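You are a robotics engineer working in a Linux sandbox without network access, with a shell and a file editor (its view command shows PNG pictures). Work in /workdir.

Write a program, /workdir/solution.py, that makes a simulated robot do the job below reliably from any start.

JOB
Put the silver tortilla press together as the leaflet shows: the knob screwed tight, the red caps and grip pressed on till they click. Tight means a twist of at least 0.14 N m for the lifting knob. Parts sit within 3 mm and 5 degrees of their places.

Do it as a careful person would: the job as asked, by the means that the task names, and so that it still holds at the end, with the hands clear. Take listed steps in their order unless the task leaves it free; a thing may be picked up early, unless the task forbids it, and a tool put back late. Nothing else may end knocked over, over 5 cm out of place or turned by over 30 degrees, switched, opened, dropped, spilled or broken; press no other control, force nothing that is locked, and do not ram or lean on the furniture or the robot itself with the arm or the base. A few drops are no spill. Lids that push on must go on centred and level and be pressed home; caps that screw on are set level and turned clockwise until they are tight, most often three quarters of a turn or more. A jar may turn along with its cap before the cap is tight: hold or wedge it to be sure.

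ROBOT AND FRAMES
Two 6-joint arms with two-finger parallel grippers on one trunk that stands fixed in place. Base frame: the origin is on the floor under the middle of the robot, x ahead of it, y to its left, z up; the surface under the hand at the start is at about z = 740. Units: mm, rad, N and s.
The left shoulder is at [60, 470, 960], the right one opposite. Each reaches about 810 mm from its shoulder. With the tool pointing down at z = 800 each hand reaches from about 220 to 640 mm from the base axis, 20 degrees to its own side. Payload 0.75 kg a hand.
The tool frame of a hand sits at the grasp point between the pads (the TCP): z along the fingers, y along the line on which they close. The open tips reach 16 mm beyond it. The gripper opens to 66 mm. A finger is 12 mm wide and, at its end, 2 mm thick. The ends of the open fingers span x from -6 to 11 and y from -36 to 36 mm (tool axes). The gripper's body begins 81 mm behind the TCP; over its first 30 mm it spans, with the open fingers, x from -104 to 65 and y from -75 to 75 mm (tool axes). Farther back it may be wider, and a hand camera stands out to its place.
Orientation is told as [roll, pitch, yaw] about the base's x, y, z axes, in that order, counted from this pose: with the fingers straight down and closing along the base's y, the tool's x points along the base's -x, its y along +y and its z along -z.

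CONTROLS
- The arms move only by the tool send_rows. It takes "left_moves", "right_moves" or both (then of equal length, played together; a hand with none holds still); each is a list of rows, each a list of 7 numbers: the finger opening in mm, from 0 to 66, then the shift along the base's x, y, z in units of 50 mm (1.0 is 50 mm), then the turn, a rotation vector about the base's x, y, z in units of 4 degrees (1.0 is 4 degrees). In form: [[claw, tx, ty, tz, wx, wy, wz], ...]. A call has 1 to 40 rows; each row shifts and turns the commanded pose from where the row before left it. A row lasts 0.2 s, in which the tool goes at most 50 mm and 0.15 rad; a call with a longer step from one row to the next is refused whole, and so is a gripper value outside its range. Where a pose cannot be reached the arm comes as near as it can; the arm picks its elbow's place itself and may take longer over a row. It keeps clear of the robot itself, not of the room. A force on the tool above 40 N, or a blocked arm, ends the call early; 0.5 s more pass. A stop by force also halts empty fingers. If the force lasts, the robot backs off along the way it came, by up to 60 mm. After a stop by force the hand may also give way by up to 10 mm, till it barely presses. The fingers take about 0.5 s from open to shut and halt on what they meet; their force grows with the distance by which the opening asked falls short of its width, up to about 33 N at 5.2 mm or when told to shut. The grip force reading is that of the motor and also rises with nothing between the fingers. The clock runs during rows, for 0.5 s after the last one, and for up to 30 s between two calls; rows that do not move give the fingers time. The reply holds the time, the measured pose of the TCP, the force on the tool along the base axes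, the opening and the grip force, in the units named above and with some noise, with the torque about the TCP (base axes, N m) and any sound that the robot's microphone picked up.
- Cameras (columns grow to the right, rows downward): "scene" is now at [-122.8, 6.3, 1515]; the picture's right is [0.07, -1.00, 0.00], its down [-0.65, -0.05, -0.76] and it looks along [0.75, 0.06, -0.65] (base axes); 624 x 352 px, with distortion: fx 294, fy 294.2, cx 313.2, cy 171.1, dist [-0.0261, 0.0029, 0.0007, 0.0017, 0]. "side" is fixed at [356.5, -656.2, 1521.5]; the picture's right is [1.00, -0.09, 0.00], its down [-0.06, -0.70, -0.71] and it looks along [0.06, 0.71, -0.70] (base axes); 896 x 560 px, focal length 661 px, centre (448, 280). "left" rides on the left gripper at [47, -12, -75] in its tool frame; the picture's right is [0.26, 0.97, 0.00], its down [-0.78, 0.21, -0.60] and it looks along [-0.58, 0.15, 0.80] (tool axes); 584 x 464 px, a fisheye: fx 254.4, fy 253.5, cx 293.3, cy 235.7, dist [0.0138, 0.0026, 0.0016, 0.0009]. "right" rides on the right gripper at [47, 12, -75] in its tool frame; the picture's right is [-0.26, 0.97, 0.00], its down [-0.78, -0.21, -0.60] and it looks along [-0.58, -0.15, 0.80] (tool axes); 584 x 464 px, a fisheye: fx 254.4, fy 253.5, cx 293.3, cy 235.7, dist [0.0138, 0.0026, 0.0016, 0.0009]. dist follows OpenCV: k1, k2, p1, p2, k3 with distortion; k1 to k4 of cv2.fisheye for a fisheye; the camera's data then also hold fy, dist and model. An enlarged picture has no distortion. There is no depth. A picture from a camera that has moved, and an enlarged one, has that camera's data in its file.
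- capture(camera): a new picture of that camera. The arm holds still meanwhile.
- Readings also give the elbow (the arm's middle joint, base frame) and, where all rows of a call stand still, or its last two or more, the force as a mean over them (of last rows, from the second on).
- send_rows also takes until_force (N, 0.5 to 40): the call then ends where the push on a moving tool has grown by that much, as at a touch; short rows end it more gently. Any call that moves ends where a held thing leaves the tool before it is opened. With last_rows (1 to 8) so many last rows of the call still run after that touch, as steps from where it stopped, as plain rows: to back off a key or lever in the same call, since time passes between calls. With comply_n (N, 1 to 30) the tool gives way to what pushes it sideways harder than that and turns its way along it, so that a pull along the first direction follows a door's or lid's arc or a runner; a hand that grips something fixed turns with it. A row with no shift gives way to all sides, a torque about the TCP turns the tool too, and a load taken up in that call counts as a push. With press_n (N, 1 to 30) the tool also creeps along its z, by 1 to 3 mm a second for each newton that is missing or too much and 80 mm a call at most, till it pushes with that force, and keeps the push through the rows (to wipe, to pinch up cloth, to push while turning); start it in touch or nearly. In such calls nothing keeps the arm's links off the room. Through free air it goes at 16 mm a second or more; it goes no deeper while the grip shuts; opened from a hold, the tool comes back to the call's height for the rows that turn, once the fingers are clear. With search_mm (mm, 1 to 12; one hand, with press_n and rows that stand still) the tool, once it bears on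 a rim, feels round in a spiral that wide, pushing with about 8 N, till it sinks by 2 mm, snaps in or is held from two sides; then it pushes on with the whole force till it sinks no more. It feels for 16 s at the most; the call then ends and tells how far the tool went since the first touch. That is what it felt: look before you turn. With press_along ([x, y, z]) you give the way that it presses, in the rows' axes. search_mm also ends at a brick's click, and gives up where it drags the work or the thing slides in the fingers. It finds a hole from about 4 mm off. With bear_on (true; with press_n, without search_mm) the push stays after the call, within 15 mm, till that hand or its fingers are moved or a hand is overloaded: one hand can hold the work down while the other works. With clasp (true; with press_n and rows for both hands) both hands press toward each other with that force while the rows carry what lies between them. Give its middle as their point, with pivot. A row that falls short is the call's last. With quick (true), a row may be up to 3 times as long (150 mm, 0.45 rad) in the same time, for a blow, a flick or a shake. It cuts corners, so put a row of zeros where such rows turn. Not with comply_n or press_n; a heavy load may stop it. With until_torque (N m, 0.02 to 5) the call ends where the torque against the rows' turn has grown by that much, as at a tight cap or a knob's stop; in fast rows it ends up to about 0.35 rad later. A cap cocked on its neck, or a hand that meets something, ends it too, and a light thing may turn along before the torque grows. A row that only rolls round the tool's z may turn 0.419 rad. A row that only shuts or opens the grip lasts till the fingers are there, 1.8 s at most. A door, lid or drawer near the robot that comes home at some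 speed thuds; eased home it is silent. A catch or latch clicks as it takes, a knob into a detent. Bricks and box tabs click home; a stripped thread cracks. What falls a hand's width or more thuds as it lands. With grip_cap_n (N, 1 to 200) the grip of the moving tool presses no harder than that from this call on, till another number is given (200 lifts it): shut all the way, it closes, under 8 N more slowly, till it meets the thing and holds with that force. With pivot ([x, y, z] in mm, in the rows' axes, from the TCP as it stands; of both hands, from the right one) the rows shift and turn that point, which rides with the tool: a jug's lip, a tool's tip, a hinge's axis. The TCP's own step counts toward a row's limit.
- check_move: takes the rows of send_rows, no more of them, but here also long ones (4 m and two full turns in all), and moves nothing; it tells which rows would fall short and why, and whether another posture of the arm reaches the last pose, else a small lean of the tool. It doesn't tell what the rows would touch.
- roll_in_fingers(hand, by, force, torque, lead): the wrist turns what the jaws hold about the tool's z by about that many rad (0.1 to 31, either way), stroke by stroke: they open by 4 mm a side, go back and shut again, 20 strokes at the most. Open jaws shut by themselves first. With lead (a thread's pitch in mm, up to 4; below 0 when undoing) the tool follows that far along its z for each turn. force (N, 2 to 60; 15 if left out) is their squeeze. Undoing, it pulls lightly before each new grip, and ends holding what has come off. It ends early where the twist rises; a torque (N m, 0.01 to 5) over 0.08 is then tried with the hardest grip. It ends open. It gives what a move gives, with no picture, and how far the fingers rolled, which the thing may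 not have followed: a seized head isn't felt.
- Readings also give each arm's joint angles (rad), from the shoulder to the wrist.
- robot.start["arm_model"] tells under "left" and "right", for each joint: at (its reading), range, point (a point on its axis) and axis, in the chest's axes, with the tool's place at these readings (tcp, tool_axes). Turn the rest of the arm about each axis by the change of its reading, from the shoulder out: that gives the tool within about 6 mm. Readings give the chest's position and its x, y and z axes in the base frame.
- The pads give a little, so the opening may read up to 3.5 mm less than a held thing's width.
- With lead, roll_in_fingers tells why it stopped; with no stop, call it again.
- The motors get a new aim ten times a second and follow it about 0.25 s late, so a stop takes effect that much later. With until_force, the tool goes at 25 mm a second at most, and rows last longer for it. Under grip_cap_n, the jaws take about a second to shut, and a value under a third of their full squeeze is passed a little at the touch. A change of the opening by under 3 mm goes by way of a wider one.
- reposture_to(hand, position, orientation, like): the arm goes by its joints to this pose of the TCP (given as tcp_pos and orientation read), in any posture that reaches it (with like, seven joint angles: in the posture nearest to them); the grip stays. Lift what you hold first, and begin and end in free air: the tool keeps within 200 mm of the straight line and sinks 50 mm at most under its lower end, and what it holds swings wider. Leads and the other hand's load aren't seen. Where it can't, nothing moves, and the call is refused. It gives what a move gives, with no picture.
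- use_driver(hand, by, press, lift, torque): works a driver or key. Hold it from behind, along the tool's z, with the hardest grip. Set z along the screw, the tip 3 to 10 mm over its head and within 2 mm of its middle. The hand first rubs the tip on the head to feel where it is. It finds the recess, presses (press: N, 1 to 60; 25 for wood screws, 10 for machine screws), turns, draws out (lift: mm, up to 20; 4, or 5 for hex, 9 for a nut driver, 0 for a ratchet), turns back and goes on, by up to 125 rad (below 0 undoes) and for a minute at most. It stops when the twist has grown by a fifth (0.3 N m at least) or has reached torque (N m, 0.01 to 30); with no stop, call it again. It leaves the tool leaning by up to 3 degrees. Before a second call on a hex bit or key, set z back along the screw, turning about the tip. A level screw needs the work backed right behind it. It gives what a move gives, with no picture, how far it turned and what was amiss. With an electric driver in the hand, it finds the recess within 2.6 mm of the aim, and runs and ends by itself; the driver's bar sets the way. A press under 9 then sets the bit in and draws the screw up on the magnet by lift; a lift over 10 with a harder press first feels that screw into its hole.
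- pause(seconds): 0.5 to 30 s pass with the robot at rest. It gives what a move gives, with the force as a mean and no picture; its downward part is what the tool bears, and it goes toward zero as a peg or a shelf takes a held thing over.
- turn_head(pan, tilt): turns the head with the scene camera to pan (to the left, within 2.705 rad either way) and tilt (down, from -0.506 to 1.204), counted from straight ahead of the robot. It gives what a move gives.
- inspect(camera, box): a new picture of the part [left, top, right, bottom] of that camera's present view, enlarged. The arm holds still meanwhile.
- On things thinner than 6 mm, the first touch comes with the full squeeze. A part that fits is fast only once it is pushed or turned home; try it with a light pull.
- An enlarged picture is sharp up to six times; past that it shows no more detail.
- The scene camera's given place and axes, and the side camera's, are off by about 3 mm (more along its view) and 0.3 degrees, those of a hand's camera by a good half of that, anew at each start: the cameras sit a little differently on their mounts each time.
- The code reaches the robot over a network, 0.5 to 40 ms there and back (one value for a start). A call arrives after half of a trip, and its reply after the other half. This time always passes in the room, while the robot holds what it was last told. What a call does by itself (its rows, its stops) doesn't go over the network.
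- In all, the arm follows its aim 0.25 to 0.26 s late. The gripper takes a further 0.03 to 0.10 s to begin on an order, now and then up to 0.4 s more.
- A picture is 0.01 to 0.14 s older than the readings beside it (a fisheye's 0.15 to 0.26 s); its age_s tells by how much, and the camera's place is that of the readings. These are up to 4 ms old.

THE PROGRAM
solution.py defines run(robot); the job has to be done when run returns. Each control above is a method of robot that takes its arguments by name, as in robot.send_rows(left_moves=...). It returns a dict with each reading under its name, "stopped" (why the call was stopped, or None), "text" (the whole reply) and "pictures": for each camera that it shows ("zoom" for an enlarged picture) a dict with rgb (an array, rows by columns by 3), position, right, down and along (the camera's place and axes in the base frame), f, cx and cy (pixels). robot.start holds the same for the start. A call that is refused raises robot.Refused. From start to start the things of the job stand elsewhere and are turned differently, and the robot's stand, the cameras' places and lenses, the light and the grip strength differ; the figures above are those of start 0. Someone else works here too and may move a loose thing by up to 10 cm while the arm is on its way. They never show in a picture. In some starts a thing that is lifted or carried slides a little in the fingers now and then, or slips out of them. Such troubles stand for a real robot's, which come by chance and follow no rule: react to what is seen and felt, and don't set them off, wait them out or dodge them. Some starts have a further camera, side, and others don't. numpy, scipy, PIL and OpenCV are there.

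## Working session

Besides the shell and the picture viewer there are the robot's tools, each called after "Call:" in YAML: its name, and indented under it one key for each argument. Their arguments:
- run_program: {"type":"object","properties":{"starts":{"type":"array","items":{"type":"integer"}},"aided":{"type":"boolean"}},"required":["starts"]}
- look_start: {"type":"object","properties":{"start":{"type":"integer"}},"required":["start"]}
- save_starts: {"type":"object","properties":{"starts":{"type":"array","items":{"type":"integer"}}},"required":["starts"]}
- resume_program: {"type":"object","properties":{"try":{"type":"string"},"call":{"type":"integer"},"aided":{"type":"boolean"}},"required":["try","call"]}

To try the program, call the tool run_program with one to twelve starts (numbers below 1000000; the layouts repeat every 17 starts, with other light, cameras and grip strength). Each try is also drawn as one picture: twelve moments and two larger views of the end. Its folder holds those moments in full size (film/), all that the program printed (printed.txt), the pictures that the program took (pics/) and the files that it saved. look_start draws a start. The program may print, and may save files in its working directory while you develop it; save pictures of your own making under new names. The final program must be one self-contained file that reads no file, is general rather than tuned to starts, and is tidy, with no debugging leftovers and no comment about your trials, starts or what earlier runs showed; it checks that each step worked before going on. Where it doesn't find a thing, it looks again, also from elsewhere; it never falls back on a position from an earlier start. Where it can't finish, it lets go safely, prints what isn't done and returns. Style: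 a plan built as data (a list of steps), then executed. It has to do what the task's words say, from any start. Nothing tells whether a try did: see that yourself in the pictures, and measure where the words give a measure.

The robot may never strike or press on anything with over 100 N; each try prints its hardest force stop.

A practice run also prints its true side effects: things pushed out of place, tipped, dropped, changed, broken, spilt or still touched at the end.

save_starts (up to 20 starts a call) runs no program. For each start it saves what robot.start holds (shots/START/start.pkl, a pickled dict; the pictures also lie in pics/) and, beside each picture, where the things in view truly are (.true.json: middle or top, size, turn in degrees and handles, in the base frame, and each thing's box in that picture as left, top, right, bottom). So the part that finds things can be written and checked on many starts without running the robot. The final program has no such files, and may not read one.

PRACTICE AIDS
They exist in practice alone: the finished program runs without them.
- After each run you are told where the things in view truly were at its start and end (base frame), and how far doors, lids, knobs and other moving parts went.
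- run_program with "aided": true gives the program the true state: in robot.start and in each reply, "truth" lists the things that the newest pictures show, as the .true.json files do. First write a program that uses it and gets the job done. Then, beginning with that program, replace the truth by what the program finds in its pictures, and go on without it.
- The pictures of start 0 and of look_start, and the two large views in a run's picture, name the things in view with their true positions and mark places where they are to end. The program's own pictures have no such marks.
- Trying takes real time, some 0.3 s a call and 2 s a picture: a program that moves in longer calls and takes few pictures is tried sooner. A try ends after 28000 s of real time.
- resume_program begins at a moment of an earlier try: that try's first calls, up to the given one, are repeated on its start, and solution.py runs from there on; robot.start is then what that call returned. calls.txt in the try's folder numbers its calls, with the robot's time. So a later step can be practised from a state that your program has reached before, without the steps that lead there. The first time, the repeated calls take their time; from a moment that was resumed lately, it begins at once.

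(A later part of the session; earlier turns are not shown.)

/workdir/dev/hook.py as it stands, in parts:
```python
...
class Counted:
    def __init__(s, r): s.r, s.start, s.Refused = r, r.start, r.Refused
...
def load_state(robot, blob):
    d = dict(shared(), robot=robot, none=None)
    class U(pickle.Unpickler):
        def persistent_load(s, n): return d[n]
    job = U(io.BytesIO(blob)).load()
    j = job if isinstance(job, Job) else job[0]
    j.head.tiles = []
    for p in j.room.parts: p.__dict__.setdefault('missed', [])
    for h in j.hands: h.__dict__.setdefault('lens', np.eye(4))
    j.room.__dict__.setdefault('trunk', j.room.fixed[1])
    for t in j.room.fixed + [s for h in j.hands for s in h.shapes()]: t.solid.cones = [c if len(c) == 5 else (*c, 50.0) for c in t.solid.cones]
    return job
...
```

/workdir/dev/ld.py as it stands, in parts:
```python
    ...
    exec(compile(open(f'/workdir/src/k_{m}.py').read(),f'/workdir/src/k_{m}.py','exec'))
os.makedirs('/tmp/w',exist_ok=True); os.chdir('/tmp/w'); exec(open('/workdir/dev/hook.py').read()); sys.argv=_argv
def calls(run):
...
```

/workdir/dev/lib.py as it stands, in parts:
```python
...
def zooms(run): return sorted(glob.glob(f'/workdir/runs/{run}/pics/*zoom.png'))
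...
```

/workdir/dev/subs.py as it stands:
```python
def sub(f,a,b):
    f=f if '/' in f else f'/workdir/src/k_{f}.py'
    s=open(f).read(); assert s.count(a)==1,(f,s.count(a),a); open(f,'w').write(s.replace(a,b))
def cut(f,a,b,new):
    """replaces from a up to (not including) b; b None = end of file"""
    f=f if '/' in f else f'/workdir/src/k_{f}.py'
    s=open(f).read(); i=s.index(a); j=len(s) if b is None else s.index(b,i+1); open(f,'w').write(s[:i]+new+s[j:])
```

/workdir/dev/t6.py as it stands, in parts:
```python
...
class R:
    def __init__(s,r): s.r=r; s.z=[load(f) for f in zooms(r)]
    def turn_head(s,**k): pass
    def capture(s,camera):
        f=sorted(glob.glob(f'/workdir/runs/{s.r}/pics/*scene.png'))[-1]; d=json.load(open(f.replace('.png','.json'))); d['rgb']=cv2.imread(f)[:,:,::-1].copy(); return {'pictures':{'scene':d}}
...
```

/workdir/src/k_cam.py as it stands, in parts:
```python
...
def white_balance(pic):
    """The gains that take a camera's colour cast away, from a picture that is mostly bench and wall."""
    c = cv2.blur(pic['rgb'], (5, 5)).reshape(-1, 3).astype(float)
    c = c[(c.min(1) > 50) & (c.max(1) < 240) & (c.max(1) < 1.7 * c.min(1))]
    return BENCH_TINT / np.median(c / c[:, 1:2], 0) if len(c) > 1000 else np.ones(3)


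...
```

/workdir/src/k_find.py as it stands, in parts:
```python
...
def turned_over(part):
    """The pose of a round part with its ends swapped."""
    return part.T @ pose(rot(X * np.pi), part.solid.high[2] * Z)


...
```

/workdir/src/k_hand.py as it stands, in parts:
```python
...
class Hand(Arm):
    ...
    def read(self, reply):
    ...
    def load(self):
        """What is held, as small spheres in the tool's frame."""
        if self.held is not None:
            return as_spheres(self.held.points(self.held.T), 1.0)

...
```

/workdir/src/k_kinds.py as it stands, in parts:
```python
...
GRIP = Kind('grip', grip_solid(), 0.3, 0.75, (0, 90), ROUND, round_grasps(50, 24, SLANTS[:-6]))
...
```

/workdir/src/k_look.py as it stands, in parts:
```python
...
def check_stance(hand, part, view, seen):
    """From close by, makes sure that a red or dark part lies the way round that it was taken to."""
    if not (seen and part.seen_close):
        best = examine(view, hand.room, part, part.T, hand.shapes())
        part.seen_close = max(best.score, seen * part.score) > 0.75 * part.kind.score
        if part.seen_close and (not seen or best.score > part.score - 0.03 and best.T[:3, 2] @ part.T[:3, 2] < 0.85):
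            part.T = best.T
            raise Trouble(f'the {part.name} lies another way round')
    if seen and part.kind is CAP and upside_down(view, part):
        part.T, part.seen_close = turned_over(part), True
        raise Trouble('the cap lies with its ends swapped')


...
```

```bash
cd /workdir; cat > /tmp/e2.py <<'E'
exec(open('/workdir/dev/subs.py').read())
sub('look','''        part.seen_close = max(best.score, seen * part.score) > 0.75 * part.kind.score
''','''        if part.kind is GRIP and best.T[:3, 2] @ part.T[:3, 2] < -0.5:
            best.T = turned_over(best)
        part.seen_close = max(best.score, seen * part.score) > 0.75 * part.kind.score
''')
sub('/workdir/dev/hook.py',"    for h in j.hands: h.__dict__.setdefault('lens', np.eye(4))\n","    for h in j.hands: h.__dict__.setdefault('lens', np.eye(4)); h.__dict__.setdefault('gains', 1.0)\n    j.head.__dict__.setdefault('gains', 1.0)\n")
sub('/workdir/dev/t6.py',"def __init__(s,r): s.r=r; s.z=[load(f) for f in zooms(r)]","""def __init__(s,r):
        s.r=r; s.start={'pictures':{'scene':{'rgb':cv2.imread(f'/workdir/runs/{r}/pics/000_scene.png')[:,:,::-1].copy()}}}; g=white_balance(s.start['pictures']['scene']); s.z=[load(f) for f in zooms(r)]
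        for z in s.z: z.rgb=np.minimum(z.rgb*g,255).astype(np.uint8)""")
E
python /tmp/e2.py; cat src/k_parts.py src/k_kinds.py; grep -n "STEP 11" runs/046_start73/log.txt; awk '/STEP 11/{f=1} f' runs/046_start73/log.txt | head -90 | cut -c1-220
```

```text
TABLE, BOARD_TOP = 740.0, 752.0
FORK, HINGE_Z, PIVOT_Z, DISC_Z = 110.0, 44.0, 80.0, 26.0
STUD = vec(-47.1, -35.1, 11.2)


def turn(degrees):
    return pose(rot(Z * np.radians(degrees)))


def base_solid():
    """Origin under the middle of the disc; the low fork lies along +y, the tall one along -y."""
    s = Solid(3.0).rod((0, 0, 0), Z, (16.5, DISC_Z), 86, 0.3)
    for end, height, gap in ((1, HINGE_Z, 16.3), (-1, PIVOT_Z, 8.3)):
        ear = (end * (FORK - 13), end * (FORK + 13))
        s.box((-24.2, 24.2), (end * 70, end * (FORK - 11)), (12, 24), 1.1, 0.3)
        s.box((-24.2, 24.2), ear, (12, height - 11), 1.1, 0.5)
        for k in (-1, 1):
            s.box((k * gap, k * 24.2), ear, (height - 14, height), 1.1, 0.5)
            s.rod((0, end * FORK, height), X, sorted((k * gap, k * 24.2)), 13, 1.1, 0.6)
            s.ring(vec(k * 24.2, end * FORK, height), k * X, 5.8).ring(vec(k * gap, end * FORK, height), -k * X, 5.8)
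            lug = [(80.6, 25), (80.6, 27.7), (83.6, 30.7), (85.6, 30.7), (85.6, 25)]
            s.prism((-12, 12), lug, 0.3, 0.4, turn(90 - 90 * end + 50 * k))
            s.turned((k * 56, end * 56, 0), Z, [(0, 9, 0.3, 1), (3, 9, 0, 1), (16.5, 8, 0, 0)])
    return s.done()


def lower_solid():
    """Origin under the middle of the disc; the tabs stand on the x axis."""
    s = Solid(3.0).rod((0, 0, 0), Z, (0, 5), 80, 0.4, 0.6)
    for k in (-1, 1):
        s.box((k * 70, k * 103.1), (-14, 14), (0, 5), 0.5, 0.4)
        s.box((k * 91, k * 103.1), (-14, 14), (4, 27.7), 2.4, 0.4)
    return s.done()


def upper_solid():
    """Origin under the middle of the disc; the rib runs along y to the knuckle."""
    s = Solid(3.0).turned((0, 0, 0), Z, [(0, 80, 0.8, 0.5), (6.6, 80, 2.3, 0.4)])
    s.prism((-5.8, 5.8), [(-74.1, 5.6), (-74.1, 30), (-65.5, 40), (35, 40), (71.7, 14), (71.7, 5.6)], 1, 0.6)
    s.box((-16.1, 16.1), (71, 105.4), (4.7, 15.2), 1.2, 0.5).rod((0, 110.4, 11.7), X, (-16, 16), 10.9, 0.5, 0.7)
    for k in (-1, 1):
        s.ring(vec(k * 16, 110.4, 11.7), k * X, 5.8)
    s.rod(STUD * (1, 1, 0), Z, (5.6, STUD[2]), 11, 0.2, 1)
    return s.turned(STUD, Z, [(-1, 3, 0, 0), (10.9, 3, 0, 0.5), (11.9, 2, 0, 0.5)]).done()


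def lever_solid():
    """Origin in the eye, whose hole runs along x; the bar runs along y to the tang."""
    s = Solid(6.0).box((-6.9, 6.9), (7, 164.5), (-6.9, 6.9), 1.0, 0.5)
    s.step = 3.0
    s.turned((0, 0, 0), Y, [(163.5, 5.5, 0, 0), (198.5, 5.5, 0, 0.5), (200, 4, 0, 0.5)])
    s.step = 1.2
    for k in (-1, 1):
        s.ring(vec(k * 8, 0, 0), k * X, 5.8).crease(vec(-5.5, 8.5, k * 6.9), vec(5.5, 8.5, k * 6.9), unit((0, 0.4, k)))
    return s.rod((0, 0, 0), X, (-8, 8), 10.9, 0.5, 0.7).done()


def pin_solid():
    """This and the other round parts have their origin at the end that goes on first, and z towards the other end."""
    s = Solid(1.6).turned((0, 0, 0), Z, [(0, 2.8, 0, 0.3), (1.5, 4, 0, 0.3)] + [(h, 4, 0, 0) for h in (16, 31, 46, 61)])
    return s.rod((0, 0, 0), Z, (60, 80), 10.9, 0.6, 0.2).done()


def cap_solid():
    return Solid(1.6, 'red').turned((0, 0, 0), Z, [(0, 10.9, 0.8, 0), (18, 10.9, 1.75, 0)]).done()


def grip_solid():
    return Solid(2.0, 'red').turned((0, 0, 0), Z, [(0, 11.75, 0.8, 0), (26, 11.92, 0, 0), (52, 12.08, 0, 0), (78, 12.25, 6, 0)]).done()


def knob_solid():
    s = Solid(1.6, 'dark').rod((0, 0, 0), Z, (0, 16), 9, 0.5, 0)
    return s.turned((0, 0, 0), Z, [(15, 14.8, 1, 0), (27, 14.8, 2.7, 0)]).done()


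def finger_solid(k):
    """The space that one finger of the shut hand hides, in the tool's frame."""
    corners = ((-6.5, 19, 4), (8, 19, 4), (-31, -50, 21), (27, -45, 21))
    s = Solid(20.0).hull([(x, k * ((17 - z) * 0.085 + y), z) for x, z, thick in corners for y in (-1.2, thick)])
    return s.box((-36, 30), (k * 4, k * 32), (-75, -48)).done()


def palm_solid():
    s = Solid(50.0).box((-26, 34), (-77, 77), (-104, -79)).box((-112, -20), (-25, 25), (-148, -97))
    return s.rod((0, 0, 0), Z, (-235, -100), 38).done()


def block(xs, ys, zs):
    return Solid(300.0).box(xs, ys, zs).done()
PINCH = vec(0.7, 0, 11)


class Grasp:
    """The tool's pose on a part, with the pads pinching it at a point where it is so wide; a shallow one has a cost."""

    def __init__(self, point, approach, closing, width, slant, cost=0):
        R = tool_frame(approach, closing)
        self.T, self.width, self.slant, self.cost = pose(R, point - R @ PINCH), width, slant, cost


def lean(degrees, toward):
    return np.sin(np.radians(degrees)) * toward - np.cos(np.radians(degrees)) * Z


def flat_grasps(point, closing, width, slants, roll=0):
    """Pinches of two upright faces, the hand either way round."""
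    R = rot(np.cross(Z, closing) * np.radians(roll))
    return [Grasp(point, R @ lean(a, np.cross(Z, closing)), k * R @ closing, width + abs(roll) / 5, a, abs(roll) / 7)
            for a in slants for k in (1, -1)]


def round_grasps(height, width, slants, cost=0):
    """Pinches of a round part; at slant 0 the fingers point along it, to the end that goes on first."""
    return [Grasp(height * Z, lean(a, X), Y, width, a, cost) for a in slants]


class Kind:
    """A sort of part: its shape, its weight, the score of a sure sighting, the tilts at which it rests, the turns
    that leave it the same, its grasps, further grasps that only serve to slide it, and the piece of it that has a tone."""

    def __init__(self, name, solid, weight, score, tilts, turns, grasps, hauls=(), patch=None):
        self.name, self.solid, self.weight, self.score, self.tilts = name, solid, weight, score, tilts
        self.turns, self.grasps, self.hauls, self.patch = np.array(turns), grasps, hauls, patch or solid
        self.points = solid.edges[::len(solid.edges) // 90 + 1, :3]
        self.round = len(turns) > 2

    def stands(self, step, tilts=None):
        """Its resting poses about the origin, a step in degrees apart."""
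        found = []
        for tilt in self.tilts if tilts is None else tilts:
            for yaw in [0] if self.round and tilt % 180 == 0 else np.arange(0, 360, step):
                R = rot(Z * np.radians(yaw)) @ rot(X * np.radians(tilt))
                x, y, _ = R @ self.solid.centre
                found.append(pose(R, (-x, -y, -(self.solid.edges[:, :3] @ R[2]).min())))
        return found


def both_ways(*angles):
    return [k * a for a in angles for k in ((1, -1) if a else (1,))]


LEANS, SLANTS = both_ways(0, 15, 30, 40, 50, 58), both_ways(0, 20, 40, 48, 60, 75, 90, 115, 135, 150, 180)
SAME, ROUND = [turn(0)], [turn(a) for a in range(0, 360, 15)]
BASE = Kind('base', base_solid(), 16, 0.48, (0,), SAME, [],
            flat_grasps(vec(0, -FORK, 56), X, 48.4, LEANS) + flat_grasps(vec(0, FORK, 38), X, 48.4, LEANS))
LOWER = Kind('lower plate', lower_solid(), 1.2, 0.72, (0,), [turn(0), turn(180)], flat_grasps(vec(97, 0, 15), X, 12.1, LEANS))
UPPER = Kind('upper plate', upper_solid(), 6.4, 0.62, (0,), SAME, flat_grasps(vec(0, 12, 22), X, 11.6, LEANS),
             [g for roll in (0, 14, -14) for point, width in ((vec(0, 12, 27), 11.6), (vec(0, -58, 26), 11.6), (vec(0, 110, 13), 32))
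              for g in flat_grasps(point, X, width, LEANS[3:], roll)])
LEVER = Kind('lever', lever_solid(), 0.9, 0.62, (-1.4,), [turn(0), pose(rot(Y * np.pi))],
             flat_grasps(vec(0, 35, -1), X, 13.8, LEANS)[1::2], flat_grasps(vec(0, 135, -1), X, 13.8, LEANS),
             patch=Solid(6.0, 'grey').box((-5, 5), (30, 200), (5, 7)).done())
PIN = Kind('pin', pin_solid(), 0.3, 0.54, (83.3,), ROUND, round_grasps(74, 21.8, SLANTS[:-6]),
           patch=Solid(1.6, 'dark').rod((0, 0, 0), Z, (60, 80), 10.9).done())
CAP = Kind('cap', cap_solid(), 0.1, 0.66, (0, 90, 180), ROUND,
           round_grasps(13, 21.8, SLANTS[:-8]) + round_grasps(7, 21.8, SLANTS[-6:-1]) + round_grasps(17.5, 21.8, both_ways(45, 55), 6))
GRIP = Kind('grip', grip_solid(), 0.3, 0.75, (0, 90), ROUND, round_grasps(50, 24, SLANTS[:-6]))
KNOB = Kind('knob', knob_solid(), 0.2, 0.58, (0, 69.5, 90, 180), ROUND,
            round_grasps(22.5, 29.6, SLANTS[:-6]) + round_grasps(17, 29.6, SLANTS[-6:-2]))
FEET = np.array([(x, y, 0.0) for x in (-56, 56) for y in (-56, 56)])
BOARD = Solid(12.0).box((-165, 165), (-390, 390), (TABLE, BOARD_TOP), 1.0, 0.3).done()
343:[822 1176/1955] STEP 11 press the grip on the lever
[822 1176/1955] STEP 11 press the grip on the lever
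[823 1182/1960]  take left grip (410,180,751 y177 t88) s90 c0.4
[826 1187/1966]    look l 32 ok grip:0.73/105 (-7.1 2.7 2.1) tool (2.5 -0.2 -0.4 -0.2 2.0 0.4) 
[826 1187/1966] TROUBLE the grip lies another way round @ press_on bring fetch pick take approach look check_stance
[831 1193/1978]  survey base(356,-49,746 y-91 t6) grip(331,183,751 y-3 t90) drift (-2.6 -0.4 0.0)
[831 1193/1978]  take left grip (331,183,751 y-3 t90) s90 c0.3
[835 1200/1985]    look l 32 ok grip:0.74/105 (1.6 -0.5 -1.3) tool (-0.9 0.1 1.2 -0.1 1.1 0.3) 
[839 1203/1989]    look l 3 ok grip:0.63/105 (-0.9 0.7 -0.9) tool (-0.6 -0.1 2.0 -0.1 0.9 0.3) 
[842 1207/1992]   pinched w21.5 off (-0.4 0.6 -0.1 -0.2 -0.1 -0.3)
[845 1209/1997]    look l 3 ok grip:0.63/84 (-0.1 -1.8 -1.3) tool (-0.6 -0.1 2.0 -0.1 0.9 0.3)  slip(-0.6 -2.1 -0.8 -0.0 2.4 1.3)
[847 1214/2002]  straighten right lever s0 c0.4
[851 1220/2014]    look r 32 ok base:0.60/199 upper:0.65/146 lower:0.50/20 lever:0.69/127 pin:0.72/29 pin:0.67/7 knob:0.64/41 cap:0.00/0 cap:0.00/0 (-8.3 -6.1 -2.8) tool (2.6 1.8 3.2 -2.0 1.5 -1.8) 
[855 1225/2021]    look r 3 ok base:0.66/140 upper:0.63/104 lower:0.47/18 lever:0.65/100 pin:0.73/26 pin:0.00/0 knob:0.65/54 cap:0.00/0 cap:0.00/0 (1.5 -0.1 -0.6) tool (1.8 1.4 4.1 -2.5 1.7 -1.9) 
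[864 1232/2036]    look lr 32 ok base:0.64/207 upper:0.63/152 lower:0.39/25 lever:0.61/78 pin:0.46/7 pin:0.63/62 grip:0.59/85 knob:0.52/46 cap:0.78/17 cap:0.00/0 (0.1 0.2 0.0) (-5.9 -1.0 -2.6) tool (4.6 1.3 2.9 -1.4 -0.2
[864 1232/2036]     error (1.0 -0.9 55.0) mid (0.2 -1.4 55.0) base (354,-47,746 y-91 t6)
[869 1239/2051]   steer (0.0 0.0 41.5) -> (-0.5 1.0 41.1)
[872 1240/2057]    look lr 3 ok base:0.60/195 upper:0.65/162 lower:0.45/32 lever:0.58/81 pin:0.46/7 pin:0.70/28 grip:0.58/76 knob:0.52/46 cap:0.48/10 cap:0.00/0 (0.5 -0.1 -0.3) (0.0 0.2 0.6) tool (4.6 1.0 3.2 -1.5 0.1 -0
[872 1240/2057]     error (-1.3 -1.3 40.7) mid (-1.3 -1.0 40.7) base (354,-47,746 y-91 t6)
[875 1243/2064]   steer (0.0 0.0 38.5) -> (-0.1 -0.4 37.9)
[876 1244/2068]   push (0.0 0.3 28.9) -> (-3.4 -1.4 35.6)
[879 1246/2073]    look lr 3 ok base:0.56/198 upper:0.62/166 lower:0.41/35 lever:0.60/89 pin:0.46/7 pin:0.54/47 grip:0.56/75 knob:0.48/47 cap:0.52/11 cap:0.00/0 (-0.3 -0.1 0.1) (-0.1 -0.8 -0.7) tool (5.0 0.8 3.4 -1.6 -0.
[879 1246/2073]     error (-1.8 -0.7 36.0) mid (-2.0 -1.4 36.0) base (354,-47,746 y-91 t6)
[884 1251/2084]   steer (0.0 0.0 38.5) -> (-0.2 -0.3 37.7)
[885 1252/2088]   push (0.1 0.2 28.7) -> (-3.5 -4.1 36.1)
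[888 1253/2095]    look lr 3 ok base:0.58/198 upper:0.60/163 lower:0.46/36 lever:0.56/89 pin:0.46/7 pin:0.55/47 grip:0.56/74 knob:0.45/47 cap:0.43/11 cap:0.00/0 (-0.1 0.1 -0.1) (0.1 -0.2 -0.4) tool (5.2 0.6 3.6 -1.6 -0.2
[888 1253/2098]    look lr 15 FAIL base:0.54/189 upper:0.61/172 lower:0.45/103 lever:0.58/89 pin:0.46/7 pin:0.54/47 grip:0.56/74 knob:0.46/47 cap:0.48/10 cap:0.00/0 (0.0 0.0 0.0) (0.0 0.0 0.0) tool (5.2 0.6 3.6 -1.6 -0.2
[888 1253/2098]     error (-2.6 -3.6 36.1) mid (-3.2 -4.1 36.1) base (353,-47,746 y-91 t6)
[890 1259/2110]   steer (2.6 0.0 38.5) -> (2.3 -0.1 38.2)
[891 1260/2114]   push (2.8 0.1 29.2) -> (0.7 -3.3 36.4)
[894 1261/2119]    look lr 3 ok base:0.59/198 upper:0.62/165 lower:0.49/34 lever:0.52/88 pin:0.45/7 pin:0.56/47 grip:0.57/75 knob:0.50/47 cap:0.00/0 cap:0.00/0 (0.2 0.1 0.1) (0.0 -0.3 -1.2) tool (5.2 0.6 3.9 -1.8 -0.6 0.
[894 1261/2119]     error (1.1 -3.0 36.2) mid (0.6 -3.6 36.2) base (354,-47,746 y-91 t6)
[899 1266/2131]   steer (-2.6 0.0 38.5) -> (-2.8 0.2 37.2)
[900 1267/2135]   push (-2.4 -0.2 28.2) -> (-4.1 -5.7 36.3)
[903 1268/2140]    look lr 3 ok base:0.58/203 upper:0.62/163 lower:0.45/35 lever:0.53/89 pin:0.46/7 pin:0.48/47 grip:0.57/74 knob:0.45/47 cap:0.46/10 cap:0.00/0 (-0.2 -0.2 -0.0) (-0.1 -0.6 -0.4) tool (5.4 0.8 3.8 -1.7 -0
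[903 1268/2140]     error (-4.2 -6.1 36.2) mid (-4.9 -6.6 36.2) base (354,-47,746 y-91 t6)
[906 1272/2147]   steer (0.0 2.6 38.5) -> (0.2 2.0 38.1)
[907 1273/2149]   push (-0.1 3.0 29.1) -> (-3.9 1.0 35.9)
[910 1274/2154]    look lr 3 ok base:0.58/199 upper:0.62/164 lower:0.45/35 lever:0.52/87 pin:0.45/7 pin:0.54/46 grip:0.50/76 knob:0.48/47 cap:0.73/16 cap:0.00/0 (0.1 0.3 0.6) (0.1 0.0 -0.1) tool (5.3 0.7 3.3 -1.7 -1.0 0.
[910 1274/2157]    look lr 15 FAIL base:0.57/188 upper:0.61/169 lower:0.47/95 lever:0.52/86 pin:0.45/7 pin:0.51/47 grip:0.50/76 knob:0.55/40 cap:0.74/16 cap:0.00/0 (0.0 0.0 0.0) (0.0 0.0 0.0) tool (5.3 0.7 3.3 -1.7 -1.0 
[910 1274/2157]     error (-4.1 0.5 36.0) mid (-4.8 -0.4 36.0) base (354,-47,746 y-91 t6)
[912 1279/2167]   steer (-0.0 -2.6 38.5) -> (0.2 -2.7 38.7)
[913 1280/2170]   push (-0.2 -2.5 29.7) -> (-3.4 -3.4 36.1)
[916 1282/2176]    look lr 3 ok base:0.57/205 upper:0.62/164 lower:0.45/37 lever:0.59/84 pin:0.47/7 pin:0.53/47 grip:0.51/75 knob:0.49/47 cap:0.59/12 cap:0.00/0 (0.1 -0.1 -0.3) (0.2 0.7 0.7) tool (5.3 0.7 3.3 -1.6 -0.7 0
[916 1282/2179]    look lr 15 FAIL base:0.56/208 upper:0.62/166 lower:0.47/37 lever:0.54/85 pin:0.47/7 pin:0.53/47 grip:0.51/75 knob:0.49/47 cap:0.58/12 cap:0.00/0 (0.0 0.0 0.0) (0.0 0.0 0.0) tool (5.3 0.7 3.3 -1.6 -0.7 
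[916 1282/2179]     error (-2.4 -1.9 36.4) mid (-2.4 -1.0 36.4) base (354,-47,746 y-91 t6)
[921 1290/2196]   steer (4.6 0.0 38.5) -> (4.1 0.9 38.7)
[922 1291/2199]   push (5.0 -0.7 29.7) -> (3.0 -6.0 36.5)
[925 1292/2205]    look lr 3 ok base:0.58/202 upper:0.60/170 lower:0.44/35 lever:0.59/88 pin:0.47/7 pin:0.73/28 grip:0.57/75 knob:0.49/47 cap:0.00/0 cap:0.00/0 (-0.1 -0.2 -0.2) (-0.0 0.3 0.8) tool (5.2 0.5 3.2 -1.6 -0.4 
[925 1292/2205]     error (3.0 -6.7 36.5) mid (2.6 -6.6 36.5) base (353,-47,746 y-91 t6)
[928 1295/2213]   steer (-4.6 0.0 38.5) -> (-4.2 -0.7 38.2)
[929 1297/2216]   push (-4.9 0.5 29.2) -> (-7.1 -3.1 36.3)
[932 1298/2223]    look lr 3 ok base:0.57/204 upper:0.62/164 lower:0.41/39 lever:0.53/88 pin:0.47/7 pin:0.46/70 grip:0.51/75 knob:0.50/47 cap:0.75/16 cap:0.00/0 (-0.1 0.4 0.4) (-0.1 -0.2 -0.1) tool (5.2 0.4 3.0 -1.6 -0.5
[932 1298/2228]    look lr 15 FAIL base:0.57/194 upper:0.60/173 lower:0.43/105 lever:0.53/88 pin:0.46/7 pin:0.47/70 grip:0.52/74 knob:0.50/47 cap:0.69/17 cap:0.00/0 (0.0 0.0 0.0) (0.0 0.0 0.0) tool (5.2 0.4 3.0 -1.6 -0.5
[932 1298/2228]     error (-8.2 -4.6 36.1) mid (-9.4 -6.0 36.1) base (353,-47,746 y-91 t6)
[937 1306/2247]   steer (0.0 4.6 38.5) -> (0.3 5.2 38.2)
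[938 1307/2250]   push (-0.2 4.2 29.2) -> (-2.8 -0.3 36.1)
[941 1308/2257]    look lr 3 ok base:0.56/200 upper:0.63/159 lower:0.48/36 lever:0.53/86 pin:0.47/7 pin:0.50/47 grip:0.50/74 knob:0.48/47 cap:0.63/17 cap:0.00/0 (-0.2 -0.3 -0.0) (0.2 -0.8 -1.2) tool (5.2 0.8 3.3 -1.7 -0.
[941 1308/2260]    look lr 15 FAIL base:0.56/189 upper:0.60/165 lower:0.46/98 lever:0.51/89 pin:0.47/7 pin:0.50/47 grip:0.50/74 knob:0.49/47 cap:0.62/17 cap:0.00/0 (0.0 0.0 0.0) (0.0 0.0 0.0) tool (5.2 0.8 3.3 -1.7 -0.9 
[941 1308/2260]     error (-2.6 0.3 36.5) mid (-3.3 -0.4 36.4) base (353,-47,746 y-91 t6)
[944 1314/2272]   steer (-0.0 -4.6 38.5) -> (0.5 -4.7 38.1)
[945 1316/2274]   push (-0.3 -4.5 29.1) -> (-2.7 -4.1 36.6)
[948 1316/2280]    look lr 3 ok base:0.56/204 upper:0.64/163 lower:0.49/35 lever:0.54/87 pin:0.47/7 pin:0.51/47 grip:0.55/75 knob:0.49/47 cap:0.47/10 cap:0.00/0 (0.2 -0.0 0.0) (0.0 -0.1 -0.7) tool (5.3 0.8 3.5 -1.8 -1.1 
[948 1316/2283]    look lr 15 FAIL base:0.60/176 upper:0.63/160 lower:0.40/113 lever:0.52/88 pin:0.47/7 pin:0.50/47 grip:0.55/75 knob:0.49/47 cap:0.47/10 cap:0.00/0 (0.0 0.0 0.0) (0.0 0.0 0.0) tool (5.3 0.8 3.5 -1.8 -1.1
[948 1316/2283]     error (-1.4 -2.8 36.4) mid (-1.7 -2.9 36.4) base (353,-47,746 y-91 t6)
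[953 1325/2298]   steer (2.5 2.5 38.5) -> (1.6 2.5 39.3)
[954 1326/2301]   push (3.2 2.6 30.3) -> (0.5 1.6 36.1)
[957 1327/2306]    look lr 3 ok base:0.57/197 upper:0.62/161 lower:0.48/34 lever:0.53/87 pin:0.47/7 pin:0.55/47 grip:0.51/74 knob:0.48/47 cap:0.66/13 cap:0.00/0 (-0.1 0.5 -0.5) (0.1 0.3 0.0) tool (5.2 0.5 3.4 -1.8 -1.2 0
[957 1327/2309]    look lr 15 FAIL base:0.55/183 upper:0.60/166 lower:0.40/72 lever:0.53/88 pin:0.47/7 pin:0.56/47 grip:0.52/74 knob:0.48/47 cap:0.63/13 cap:0.00/0 (0.0 0.0 0.0) (0.0 0.0 0.0) tool (5.2 0.5 3.4 -1.8 -1.2 
[957 1327/2309]     error (-1.2 -0.5 36.4) mid (-1.7 -1.1 36.3) base (354,-47,746 y-91 t6)
[962 1335/2323]   steer (-2.5 -2.5 38.5) -> (-2.6 -3.0 37.0)
[963 1336/2326]   push (-2.5 -2.1 28.0) -> (-6.5 -1.7 36.5)
[966 1337/2331]    look lr 3 ok base:0.56/201 upper:0.65/163 lower:0.53/36 lever:0.52/89 pin:0.45/7 pin:0.46/70 grip:0.49/76 knob:0.53/47 cap:0.66/19 cap:0.00/0 (0.1 -0.2 0.7) (0.1 -0.1 0.2) tool (5.3 0.6 3.2 -1.7 -1.2 0
[966 1337/2334]    look lr 15 FAIL base:0.54/186 upper:0.62/170 lower:0.48/97 lever:0.54/89 pin:0.45/7 pin:0.46/64 grip:0.49/76 knob:0.53/47 cap:0.65/19 cap:0.00/0 (0.0 0.0 0.0) (0.0 0.0 0.0) tool (5.3 0.6 3.2 -1.7 -1.2 
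[966 1337/2334]     error (-6.2 -1.2 36.3) mid (-7.2 -2.1 36.3) base (353,-47,746 y-91 t6)
[971 1345/2350]   steer (-2.5 2.5 38.5) -> (-2.4 1.8 39.2)
[972 1346/2353]   push (-2.6 3.0 30.2) -> (-4.4 1.5 36.2)
[975 1347/2358]    look lr 3 ok base:0.56/202 upper:0.62/164 lower:0.35/37 lever:0.53/84 pin:0.47/7 pin:0.49/70 grip:0.48/76 knob:0.52/47 cap:0.70/20 cap:0.00/0 (0.1 -0.1 -0.1) (0.2 -0.1 0.3) tool (5.3 0.8 3.2 -1.7 -1.1 
[975 1347/2360]    look lr 15 FAIL base:0.56/201 upper:0.63/163 lower:0.36/37 lever:0.52/84 pin:0.47/7 pin:0.48/70 grip:0.48/76 knob:0.52/47 cap:0.70/20 cap:0.00/0 (0.0 0.0 0.0) (0.0 0.0 0.0) tool (5.3 0.8 3.2 -1.7 -1.1 
[975 1347/2360]     error (-4.6 2.0 36.5) mid (-5.1 1.8 36.5) base (353,-47,746 y-91 t6)
[977 1352/2370]   steer (2.5 -2.5 38.5) -> (2.6 -3.5 38.7)
[978 1353/2374]   push (2.5 -1.9 29.7) -> (0.6 -4.6 36.7)
[981 1354/2379]    look lr 3 ok base:0.56/202 upper:0.63/167 lower:0.51/35 lever:0.57/85 pin:0.51/8 pin:0.54/47 grip:0.54/76 knob:0.53/47 cap:0.00/0 cap:0.00/0 (0.1 -0.1 -0.4) (0.3 0.1 -0.1) tool (5.2 0.8 3.3 -1.7 -1.0 0
[981 1354/2382]    look lr 15 FAIL base:0.55/191 upper:0.61/170 lower:0.42/111 lever:0.52/87 pin:0.52/8 pin:0.53/47 grip:0.54/76 knob:0.52/46 cap:0.00/0 cap:0.00/0 (0.0 0.0 0.0) (0.0 0.0 0.0) tool (5.2 0.8 3.3 -1.7 -1.0 
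[981 1354/2382]     error (1.4 -4.4 36.6) mid (1.3 -4.2 36.6) base (353,-47,746 y-91 t6)
[981 1354/2382] TROUBLE the grip does not slide home @ press_on insert
[986 1366/2404]  put (276,152,752 y-0 t90)
[990 1372/2414]    look l 3 ok grip:0.69/75 (-0.4 -0.2 -0.0) tool (1.5 0.2 1.0 -0.5 -0.3 0.4)  slip(-0.3 -0.1 -0.1 -0.0 -0.3 -0.7)
[997 1378/2424]    look l 32 ok grip:0.81/89 (-7.0 -4.2 3.1) tool (4.6 1.8 -1.7 -0.8 -0.8 0.5) 
[1002 1382/2433]  survey base(355,-49,746 y-91 t6) grip(281,149,753 y0 t91) drift (-2.5 -0.7 0.0)
[1002 1382/2433]  take left grip (281,149,753 y0 t91) s90 c0.3
```

```bash
cd /workdir; grep -E 'TROUBLE' runs/046_start73/log.txt | cut -c1-200; for s in 67 71 72; do echo == $s; grep -E 'TROUBLE' runs/046_start$s/log.txt | cut -c1-200; done; cat src/k_plan.py
```

```text
[729 1065/1763] TROUBLE the cap is not where it should be @ press_on bring fetch pick take approach look
[826 1187/1966] TROUBLE the grip lies another way round @ press_on bring fetch pick take approach look check_stance
[981 1354/2382] TROUBLE the grip does not slide home @ press_on insert
[1110 1503/2729] TROUBLE the grip has slid too far in the fingers @ press_on insert check_hold
[1284 1710/3117] TROUBLE the grip does not slide home @ press_on insert
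[1450 1898/3455] TROUBLE the grip does not slide home @ press_on insert
[1561 2026/3676] TROUBLE the grip has slid too far in the fingers @ press_on insert check_hold
[1674 2148/3881] TROUBLE the grip has slid too far in the fingers @ press_on insert check_hold
[1851 2350/4285] TROUBLE the grip does not slide home @ press_on insert
[2035 2548/4682] TROUBLE the grip does not slide home @ press_on insert
== 67
[60 145/588] TROUBLE the knob is not where it should be @ bring_near park hop pick take approach look
[262 413/944] TROUBLE the left hand fell short (stopped in row 6 (left hand): the held thing left the tool; the commanded pose is now the measured one) @ bring_near park hop pick slide carry_out
[290 452/1014] TROUBLE the left hand fell short (stopped in row 6 (left hand): the held thing left the tool; the commanded pose is now the measured one) @ bring_near park hop pick slide carry_out
[502 710/1347] TROUBLE the pin is not where it should be @ slip_in insert look look
[870 1246/2079] TROUBLE no hand can put the pin in its place @ slip_in bring fetch
== 71
[259 392/928] TROUBLE the pin is not where it should be @ slip_in bring fetch pick take approach look
[386 560/1169] TROUBLE the pin has slid too far in the fingers @ slip_in insert check_hold
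[959 1368/2274] TROUBLE no hand can put the grip in its place @ press_on bring fetch
[965 1381/2288] TROUBLE no hand can put the grip in its place @ press_on bring fetch
== 72
[477 682/1342] TROUBLE the pin has slid out of its hinge @ press_on bring come_in call_other back_up
HEAVY, LIFT_REACH, LAY_REACH = 3.0, 508.0, 545.0


class Hold:
    """A hand's grasp of a part at some pose: the part's turn under it, its cost and the room that the arm takes up."""

    def __init__(self, hand, grasp, turn, opening, cost, spheres):
        self.hand, self.grasp, self.turn, self.opening = hand, grasp, turn, opening
        self.T, self.cost, self.spheres = turn @ grasp.T, cost, spheres
        self.drag = self.helper = None


def cheapest(options):
    return min(options, key=lambda option: option.cost, default=None)


def strain(hand, poses, postures):
    """How awkward the poses are for the arm and for its camera."""
    q, stretch = np.array(postures), max(hand.chain.stretch(T) for T in poses)
    return ((max(0, stretch - 555) / 30) ** 2 + 6 * max(0, 0.55 - q[:, 4].min()) + 3 * max(0, np.abs(q[:, [3, 5]]).max() - 2.5)
            + 0.1 * abs(q[0, 3]) + 0.03 * abs(q[0, 5]) + 2 * max(0, poses[0][2, :3] @ hand.mount[:3, 2] + 0.35))


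def best_hold(hand, grasp, kind, T, way, obstacles, play=22.0, roll=0.15, reach=LIFT_REACH, spare=1.0, skew=0):
    """The best turn of a grasp on a part at T, for the hand to come in and to move on by the way; or None.

    skew: the fingers come in turned by so many degrees, and turn the part as they shut."""
    options, best, opening = [], None, min(66.0, grasp.width + play)
    pinch = pose(None, apply(grasp.T, PINCH))
    turns = np.array([pinch @ turn(a) @ inv(pinch) for a in (skew, -skew)]) if skew else kind.turns
    tools = T @ turns @ grasp.T
    for i in np.flatnonzero((tools[:, 2, 2] < -0.2) & (np.abs(tools[:, 2, 1]) < roll)):
        poses = [tools[i], back(tools[i], 50), shifted(tools[i], way)]
        burden = hand.chain.leverage(tools[i]) * (kind.weight > HEAVY)
        if burden < reach and hand.chain.stretch(tools[i]) < 615:
            postures = [hand.posture(A, spare) for A in poses]
            if all(q is not None for q in postures) and np.ptp(postures, axis=0).max() < 1.2:
                options.append((strain(hand, poses, postures) + grasp.cost + max(0, burden - 490) / 8 * (reach < np.inf), i, postures))
    for cost, i, postures in sorted(options, key=lambda option: option[0]):
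        if best is not None and cost + 0.35 > best.cost:
            break
        spheres = [hand.spheres(postures[0], opening)]
        gap = gap_to(spheres[0], obstacles, 6.0)
        if gap > 0.5:
            spheres += [hand.spheres(q, opening) for q in postures[1:]]
            spheres.append((spheres[0] + spheres[1]) / 2)
            gap = gap_to(np.vstack(spheres[1:]), obstacles, gap)
        if gap > 0.5:
            spheres = np.vstack(spheres)
            cost += 2 / (gap + 1) + (14 - gap_to(spheres[spheres[:, 3] > 14], obstacles, 14.0)) / 7
            if best is None or cost < best.cost:
                best = Hold(hand, grasp, turns[i], opening, cost, spheres)
    return best


def all_holds(hands, grasps, kind, T, way, obstacles, **options):
    """The possible holds by their (hand, grasp)."""
    found = {(hand, grasp): best_hold(hand, grasp, kind, T, way, obstacles, **options) for hand in hands for grasp in grasps}
    return {key: hold for key, hold in found.items() if hold is not None}


def unrolled(kind, T):
    """The same pose of a lying round part, rolled about its axis so that its y axis is level."""
    if not kind.round or abs(T[2, 2]) > 0.9:
        return T
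    return pose(tool_frame(T[:3, 2], np.cross(Z, T[:3, 2])), T[:3, 3])


def lift_of(part):
    """How far a part is raised when it is picked up: a standing pin has to clear its socket."""
    return Z * (70 if part.kind is PIN and part.world[2, 2] > 0.9 else 45)


def drags(hand, part):
    """Poses to which a part can be slid, straight and towards the hand's side, shortest first; each with its cost."""
    T = part.world
    toward = unit((hand.chain.shoulder - T[:3, 3]) * (1, 1, 0))
    moves = [(far + 0.4 * abs(swerve) + abs(yaw), far, swerve, yaw) for far in range(30, 320, 20)
             for swerve in both_ways(0, 17, 35, 52, 70) for yaw in both_ways(0, 25, 50)]
    return [(cost / 150, shifted(pose(rot(Z * np.radians(yaw)) @ T[:3, :3], T[:3, 3]), far * turn(swerve)[:3, :3] @ toward))
            for cost, far, swerve, yaw in sorted(moves)]


def slides_free(room, part, end, obstacles, hold=None):
    """Whether a part, or else the hand that holds it, stays clear of things while the part is slid to a pose."""
    T = part.world
    spheres = as_spheres(part.points(), 0.0) if hold is None else hold.spheres[:2 * len(FINGER) + len(PALM) + 1]
    up = Z * (9 + max(0, room.on_floor(part.middle)[2] - part.points()[:, 2].min()))
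    for s in np.linspace(1, 0, int(norm((end - T)[:3, 3]) // 20) + 2, endpoint=False):
        moved = apply(between(T, end, s) @ inv(T), spheres[:, :3]) + up
        if gap_to(np.c_[moved, spheres[:, 3] + 7 * min(1, 2 * s)], obstacles, 1.0) <= 0:
            return False
    return True


def picks_of(hands, part, obstacles):
    """The holds by which a part can be lifted; a heavy one that lies far out is first dragged nearer."""
    kind, T, way = part.kind, unrolled(part.kind, part.world), lift_of(part)
    part.attach(part.parent, T if part.parent is None else part.T)
    found = all_holds(hands, kind.grasps, kind, T, way, obstacles, reach=np.inf)
    if kind.weight < HEAVY:
        return found or all_holds(hands, kind.grasps, kind, T, way, obstacles, play=11.0, spare=0.4)
    beside = [o for o in obstacles if o[1] is not part.solid]
    options = {hand: drags(hand, part) for hand in {hand for hand, _ in found}}
    free = cache(lambda hand, i: slides_free(hand.room, part, options[hand][i][1], beside))
    for (hand, grasp), hold in list(found.items()):
        if hand.chain.leverage(T @ hold.T) <= LIFT_REACH:
            hold.cost += max(0, hand.chain.leverage(T @ hold.T) - 490) / 8
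        else:
            for i, (cost, end) in enumerate(options[hand]):
                if hand.chain.leverage(end @ hold.T) < LIFT_REACH - 15 and free(hand, i) \
                        and slides_free(hand.room, part, end, beside, hold) \
                        and all(best_hold(hand, grasp, kind, between(T, end, s), way, beside, reach=np.inf) for s in (1, 0.5)):
                    hold.cost, hold.drag = hold.cost + 1 + cost, end
                    break
            else:
                del found[hand, grasp]
    return found


def slides_of(hands, part, obstacles):
    """Holds that cannot lift a part but slide it to where it can be grasped well."""
    kind, T, room = part.kind, part.world, hands[0].room
    beside = [o for o in obstacles if o[1] is not part.solid]

    def slides(hand, holds, reach):
        for cost, end in drags(hand, part) if holds else []:
            if room.inward(end[:3, 3]) > 30 and min(hand.chain.stretch(end @ g.T) for g in kind.grasps) < 555 \
                    and slides_free(room, part, end, beside) \
                    and all_holds([hand], kind.grasps, kind, end, lift_of(part), beside + [(inv(end), kind.solid)], reach=reach):
                found = {key: hold for key, hold in holds.items() if slides_free(room, part, end, beside, hold)
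                         and best_hold(*key, kind, end, 0 * Z, beside, roll=0.3, reach=np.inf)}
                for hold in found.values():
                    hold.cost, hold.drag = hold.cost + cost, end
                if found:
                    return found
        return {}

    for skew in (0, 14, 26):
        holds = {hand: all_holds([hand], kind.hauls, kind, T, 0 * Z, obstacles, play=22 + skew / 2, roll=0.3, reach=np.inf,
                                 spare=0.5, skew=skew) for hand in hands}
        for reach in (LIFT_REACH + 20, np.inf):
            found = {key: hold for hand in hands for key, hold in slides(hand, holds[hand], reach).items()}
            if found:
                return found
    return {}


def outside(zone, kind, T, margin=8.0):
    """Whether a part at T leaves the zone free; hands reach over low parts, but not over a standing grip."""
    points = apply(T, kind.points)
    return apart(zone, points[::3]) > margin + 85 * (points[:, 2].max() > 810)


def rests(room, part, hands, zone, count):
    """Free resting poses for a part outside a zone, at so many places that lie well for all of the hands."""
    kind, obstacles, found, taken = part.kind, room.obstacles(part), [], []
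    places = room.places(20.0)
    cost = sum((np.linalg.norm((places - h.chain.shoulder)[:, :2], axis=1) - 400) ** 2 for h in hands) \
        + 30 * np.linalg.norm(places - part.middle, axis=1)
    ring = as_spheres(np.zeros((1, 3)), 17 if kind.solid.radius > 60 else 30)
    for place in places[np.argsort(cost)]:
        if all(norm(place - other) > 55 for other in taken) and apart(zone, [place]) > 15 \
                and gap_to(ring + (*(place + Z * (ring[0, 3] + 1)), 0), obstacles, 1.0) > 0:
            for stand in kind.stands(30, [tilt for tilt in kind.tilts if tilt < 180 or part.world[2, 2] < -0.9]):
                T = unrolled(kind, shifted(stand, place))
                points = part.points(T) * (1, 1, 0) + Z * (place[2] + ring[0, 3] + 1)
                if (place[2] == TABLE or room.inward(points).min() > 14) and outside(zone, kind, T, 24) \
                        and gap_to(as_spheres(points, ring[0, 3]), obstacles, 1.0) > 0:
                    found.append(T)
                    taken = [p for p in taken if p is not place] + [place]
            if len(taken) == count:
                break
    return found


def next_hop(room, part, picks, goals, zone):
    """The pick, the resting pose and the hold there that bring a part nearest to being picked by one of the goal holds.

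    Its last rest lies outside the zone. Without goals, any rest outside the zone will do."""
    kind, obstacles = part.kind, room.obstacles(part, *(h.tool for hand, _ in picks for h in (hand, hand.other)))
    first = cheapest(picks.values()).hand
    both = (first, first.other)
    places = [T for hands in (both[:1], both[1:], both) for T in rests(room, part, hands, zone, 4 * len(hands))]
    last = len(places)

    @cache
    def hold(i, key):
        return best_hold(*key, kind, places[i], 45 * Z, obstacles + [(inv(places[i]), kind.solid)])

    def toll(i):
        """Lying round parts may roll."""
        return 4 * (kind.round and abs(places[i][2, 2]) < 0.9) + norm(places[i][:3, 3] - part.middle) / 600

    value = {key: goal.cost for key, goal in goals.items()}
    for level in range(3):
        onward = {i: [hold(i, key).cost + value[key] for key in value if hold(i, key)] if goals else [0]
                  for i in range(len(places) if level else last)}
        onward = {i: min(costs) + toll(i) for i, costs in onward.items() if costs}
        ways = [(picks[key].cost + hold(i, key).cost + cost, i, key) for i, cost in onward.items() for key in picks if hold(i, key)]
        if ways:
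            _, i, key = min(ways, key=lambda way: way[0])
            return picks[key], places[i], hold(i, key)
        for key in [(hand, grasp) for hand in both for grasp in kind.grasps if (hand, grasp) not in value]:
            costs = [hold(i, key).cost + cost + 3 for i, cost in onward.items() if hold(i, key)]
            value.update({key: min(costs)} if costs else {})
        places += rests(room, part, both, [], 5) if zone and level == 0 else []


class Seat:
    """Where a part belongs, as a pose on the part of another seat, with z pointing the way out.

    play: how far the seated part can shift and turn about its tip. mouth: how far out it first meets the other part.
    hover: from how far out it comes in. slants: those of the grasps that can put it there, each with a cost.
    backed: the grasps with which the other hand can hold the part that it goes on.
    spot and views: what the other hand's camera watches, and from where."""

    def __init__(self, kind, on, T, play, hover, mouth, slants=None, tip=(0, 0, 0), backed=(), spot=None, views=(Z,)):
        self.kind, self.on, self.T, self.play, self.tip = kind, on, T, play, np.array(tip, float)
        self.hover, self.mouth, self.backed, self.views = hover, mouth, backed, np.array(views)
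        self.grasps = {g: slants[g.slant] if slants else 0 for g in kind.grasps if not g.cost and (not slants or g.slant in slants)}
        self.on_base = T if on is None else on.on_base @ T
        self.spot = apply(self.on_base, self.tip + mouth * Z) if spot is None else np.array(spot, float)


def pin_seat(y, z):
    return Seat(PIN, BASE_SEAT, pose(rot(Y * -np.pi / 2), (35.8, y, z)), (1.5, 1.5, 3, 0.03, 0.03, 0), 80, 60, {-48: 4, -60: 0.7, -75: 0},
                views=[vec(-0.2, k, 0.9) for k in (1, -1)])


def cap_seat(pin):
    return Seat(CAP, pin, pose(rot(X * np.pi), 11.3 * Z), (0.5, 0.5, 3, 0.01, 0.01, 0), 36, 11.5, {a: max(abs(a) - 40, 0) / 8 for a in SLANTS[:7]},
                backed=PIN.grasps[:11])


BASE_SEAT = Seat(BASE, None, np.eye(4), None, 0, 0)
LOWER_SEAT = Seat(LOWER, BASE_SEAT, pose(None, DISC_Z * Z), (1.5, 1.5, 0.4, 0.004, 0.004, 0.05), 55, 5, spot=(0, 0, 30))
UPPER_SEAT = Seat(UPPER, BASE_SEAT, pose(None, (0, -0.4, 31.6)), (1, 1.4, 0.6, 0.005, 0.005, 0.03), 58, 24,
                  tip=(0, 110.4, 11.7), views=[vec(k * 0.4, 0.4, 1) for k in (1, -1)])
HINGE_PIN = pin_seat(FORK, HINGE_Z)
HINGE_CAP = cap_seat(HINGE_PIN)
KNOB_SEAT = Seat(KNOB, UPPER_SEAT, pose(None, STUD), (0.5, 0.5, 4, 0.01, 0.01, 0), 34, 11.9, {0: 0})
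LEVER_SEAT = Seat(LEVER, BASE_SEAT, pose(rot(X * -0.01), (0, -FORK, PIVOT_Z)), (0.4, 2, 0.3, 0.008, 0.02, 0.03), 55, 24,
                  views=[vec(k * 0.7, -0.1, 1) for k in (1, -1)])
PIVOT_PIN = pin_seat(-FORK, PIVOT_Z)
PIVOT_CAP = cap_seat(PIVOT_PIN)
GRIP_SEAT = Seat(GRIP, LEVER_SEAT, pose(rot(X * -np.pi / 2), 164.5 * Y), (0.5, 0.5, 3, 0.01, 0.01, 0), 55, 35.5,
                 backed=[g for y in (115, 80) for g in flat_grasps(vec(0, y, -1), X, 13.8, LEANS)[::2]])
SEATS = [BASE_SEAT, LOWER_SEAT, UPPER_SEAT, HINGE_PIN, HINGE_CAP, KNOB_SEAT, LEVER_SEAT, PIVOT_PIN, PIVOT_CAP, GRIP_SEAT]


def seat_holds(hands, seat, base, obstacles, spare=1.0):
    """The holds that put a part into its seat when the base stands at that pose, the press built up to there."""
    obstacles = obstacles + [(inv(base @ s.on_base), s.kind.solid) for s in SEATS[:SEATS.index(seat) + 1]]
    T, options = base @ seat.on_base, dict(play=15.0, roll=0.9, reach=LAY_REACH + 15 * (1 - spare), spare=spare)
    found = all_holds(hands, seat.grasps, seat.kind, T, seat.hover * T[:3, 2], obstacles, **options)
    for hold in found.values():
        hold.cost += seat.grasps[hold.grasp]
    if seat.backed and found:
        others, T = {hand.other for hand, _ in found}, base @ seat.on.on_base
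        helpers = all_holds(others, seat.backed, seat.on.kind, T, 0 * Z, obstacles, **options)
        for key, hold in list(found.items()):
            hold.helper = next((h for h in sorted(helpers.values(), key=lambda h: h.cost)
                                if h.hand is not hold.hand and gap_between(h.spheres, hold.spheres) > 22), None)
            if hold.helper is None:
                del found[key]
            else:
                hold.cost += hold.helper.cost
    return found


def lookout(hand, point, sides, busy, nearest=85):
    """A free pose from which the hand's camera sees a point, from one of the sides and past the busy spheres; or None."""
    obstacles, options, best = hand.room.obstacles(hand.tool, hand.other.tool), [], (np.inf, None)
    for side in (rot(Z * a) @ X for a in np.arange(18) * np.pi / 9):
        for R in (tool_frame(lean(tilt, side), np.cross(Z, side)) @ rot(Z * k * np.pi / 2) for tilt in (15, 35, 55) for k in range(4)):
            for distance in nearest + vec(0, 45, 90):
                T = pose(R, point - distance * R[:, 2])
                eye = apply(T, hand.mount[:3, 3])
                options.append((3 * (1 - (unit(sides) @ unit(eye - point)).max()) + distance / 200, T, eye))
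    for cost, T, eye in sorted(options, key=lambda option: option[0]):
        q = hand.posture(T, 1.0) if cost < best[0] else None
        sight = np.c_[np.linspace(eye, point + 40 * unit(eye - point), 10), np.linspace(0, 10, 10)]
        if q is not None and gap_between(sight, busy) > 0:
            spheres, cost = hand.spheres(q, 66), cost + 0.3 * strain(hand, [T], [q])
            if cost < best[0] and gap_between(spheres, busy) > 40 and gap_to(spheres, obstacles) > 25:
                best = cost, T
    return best[1]
```

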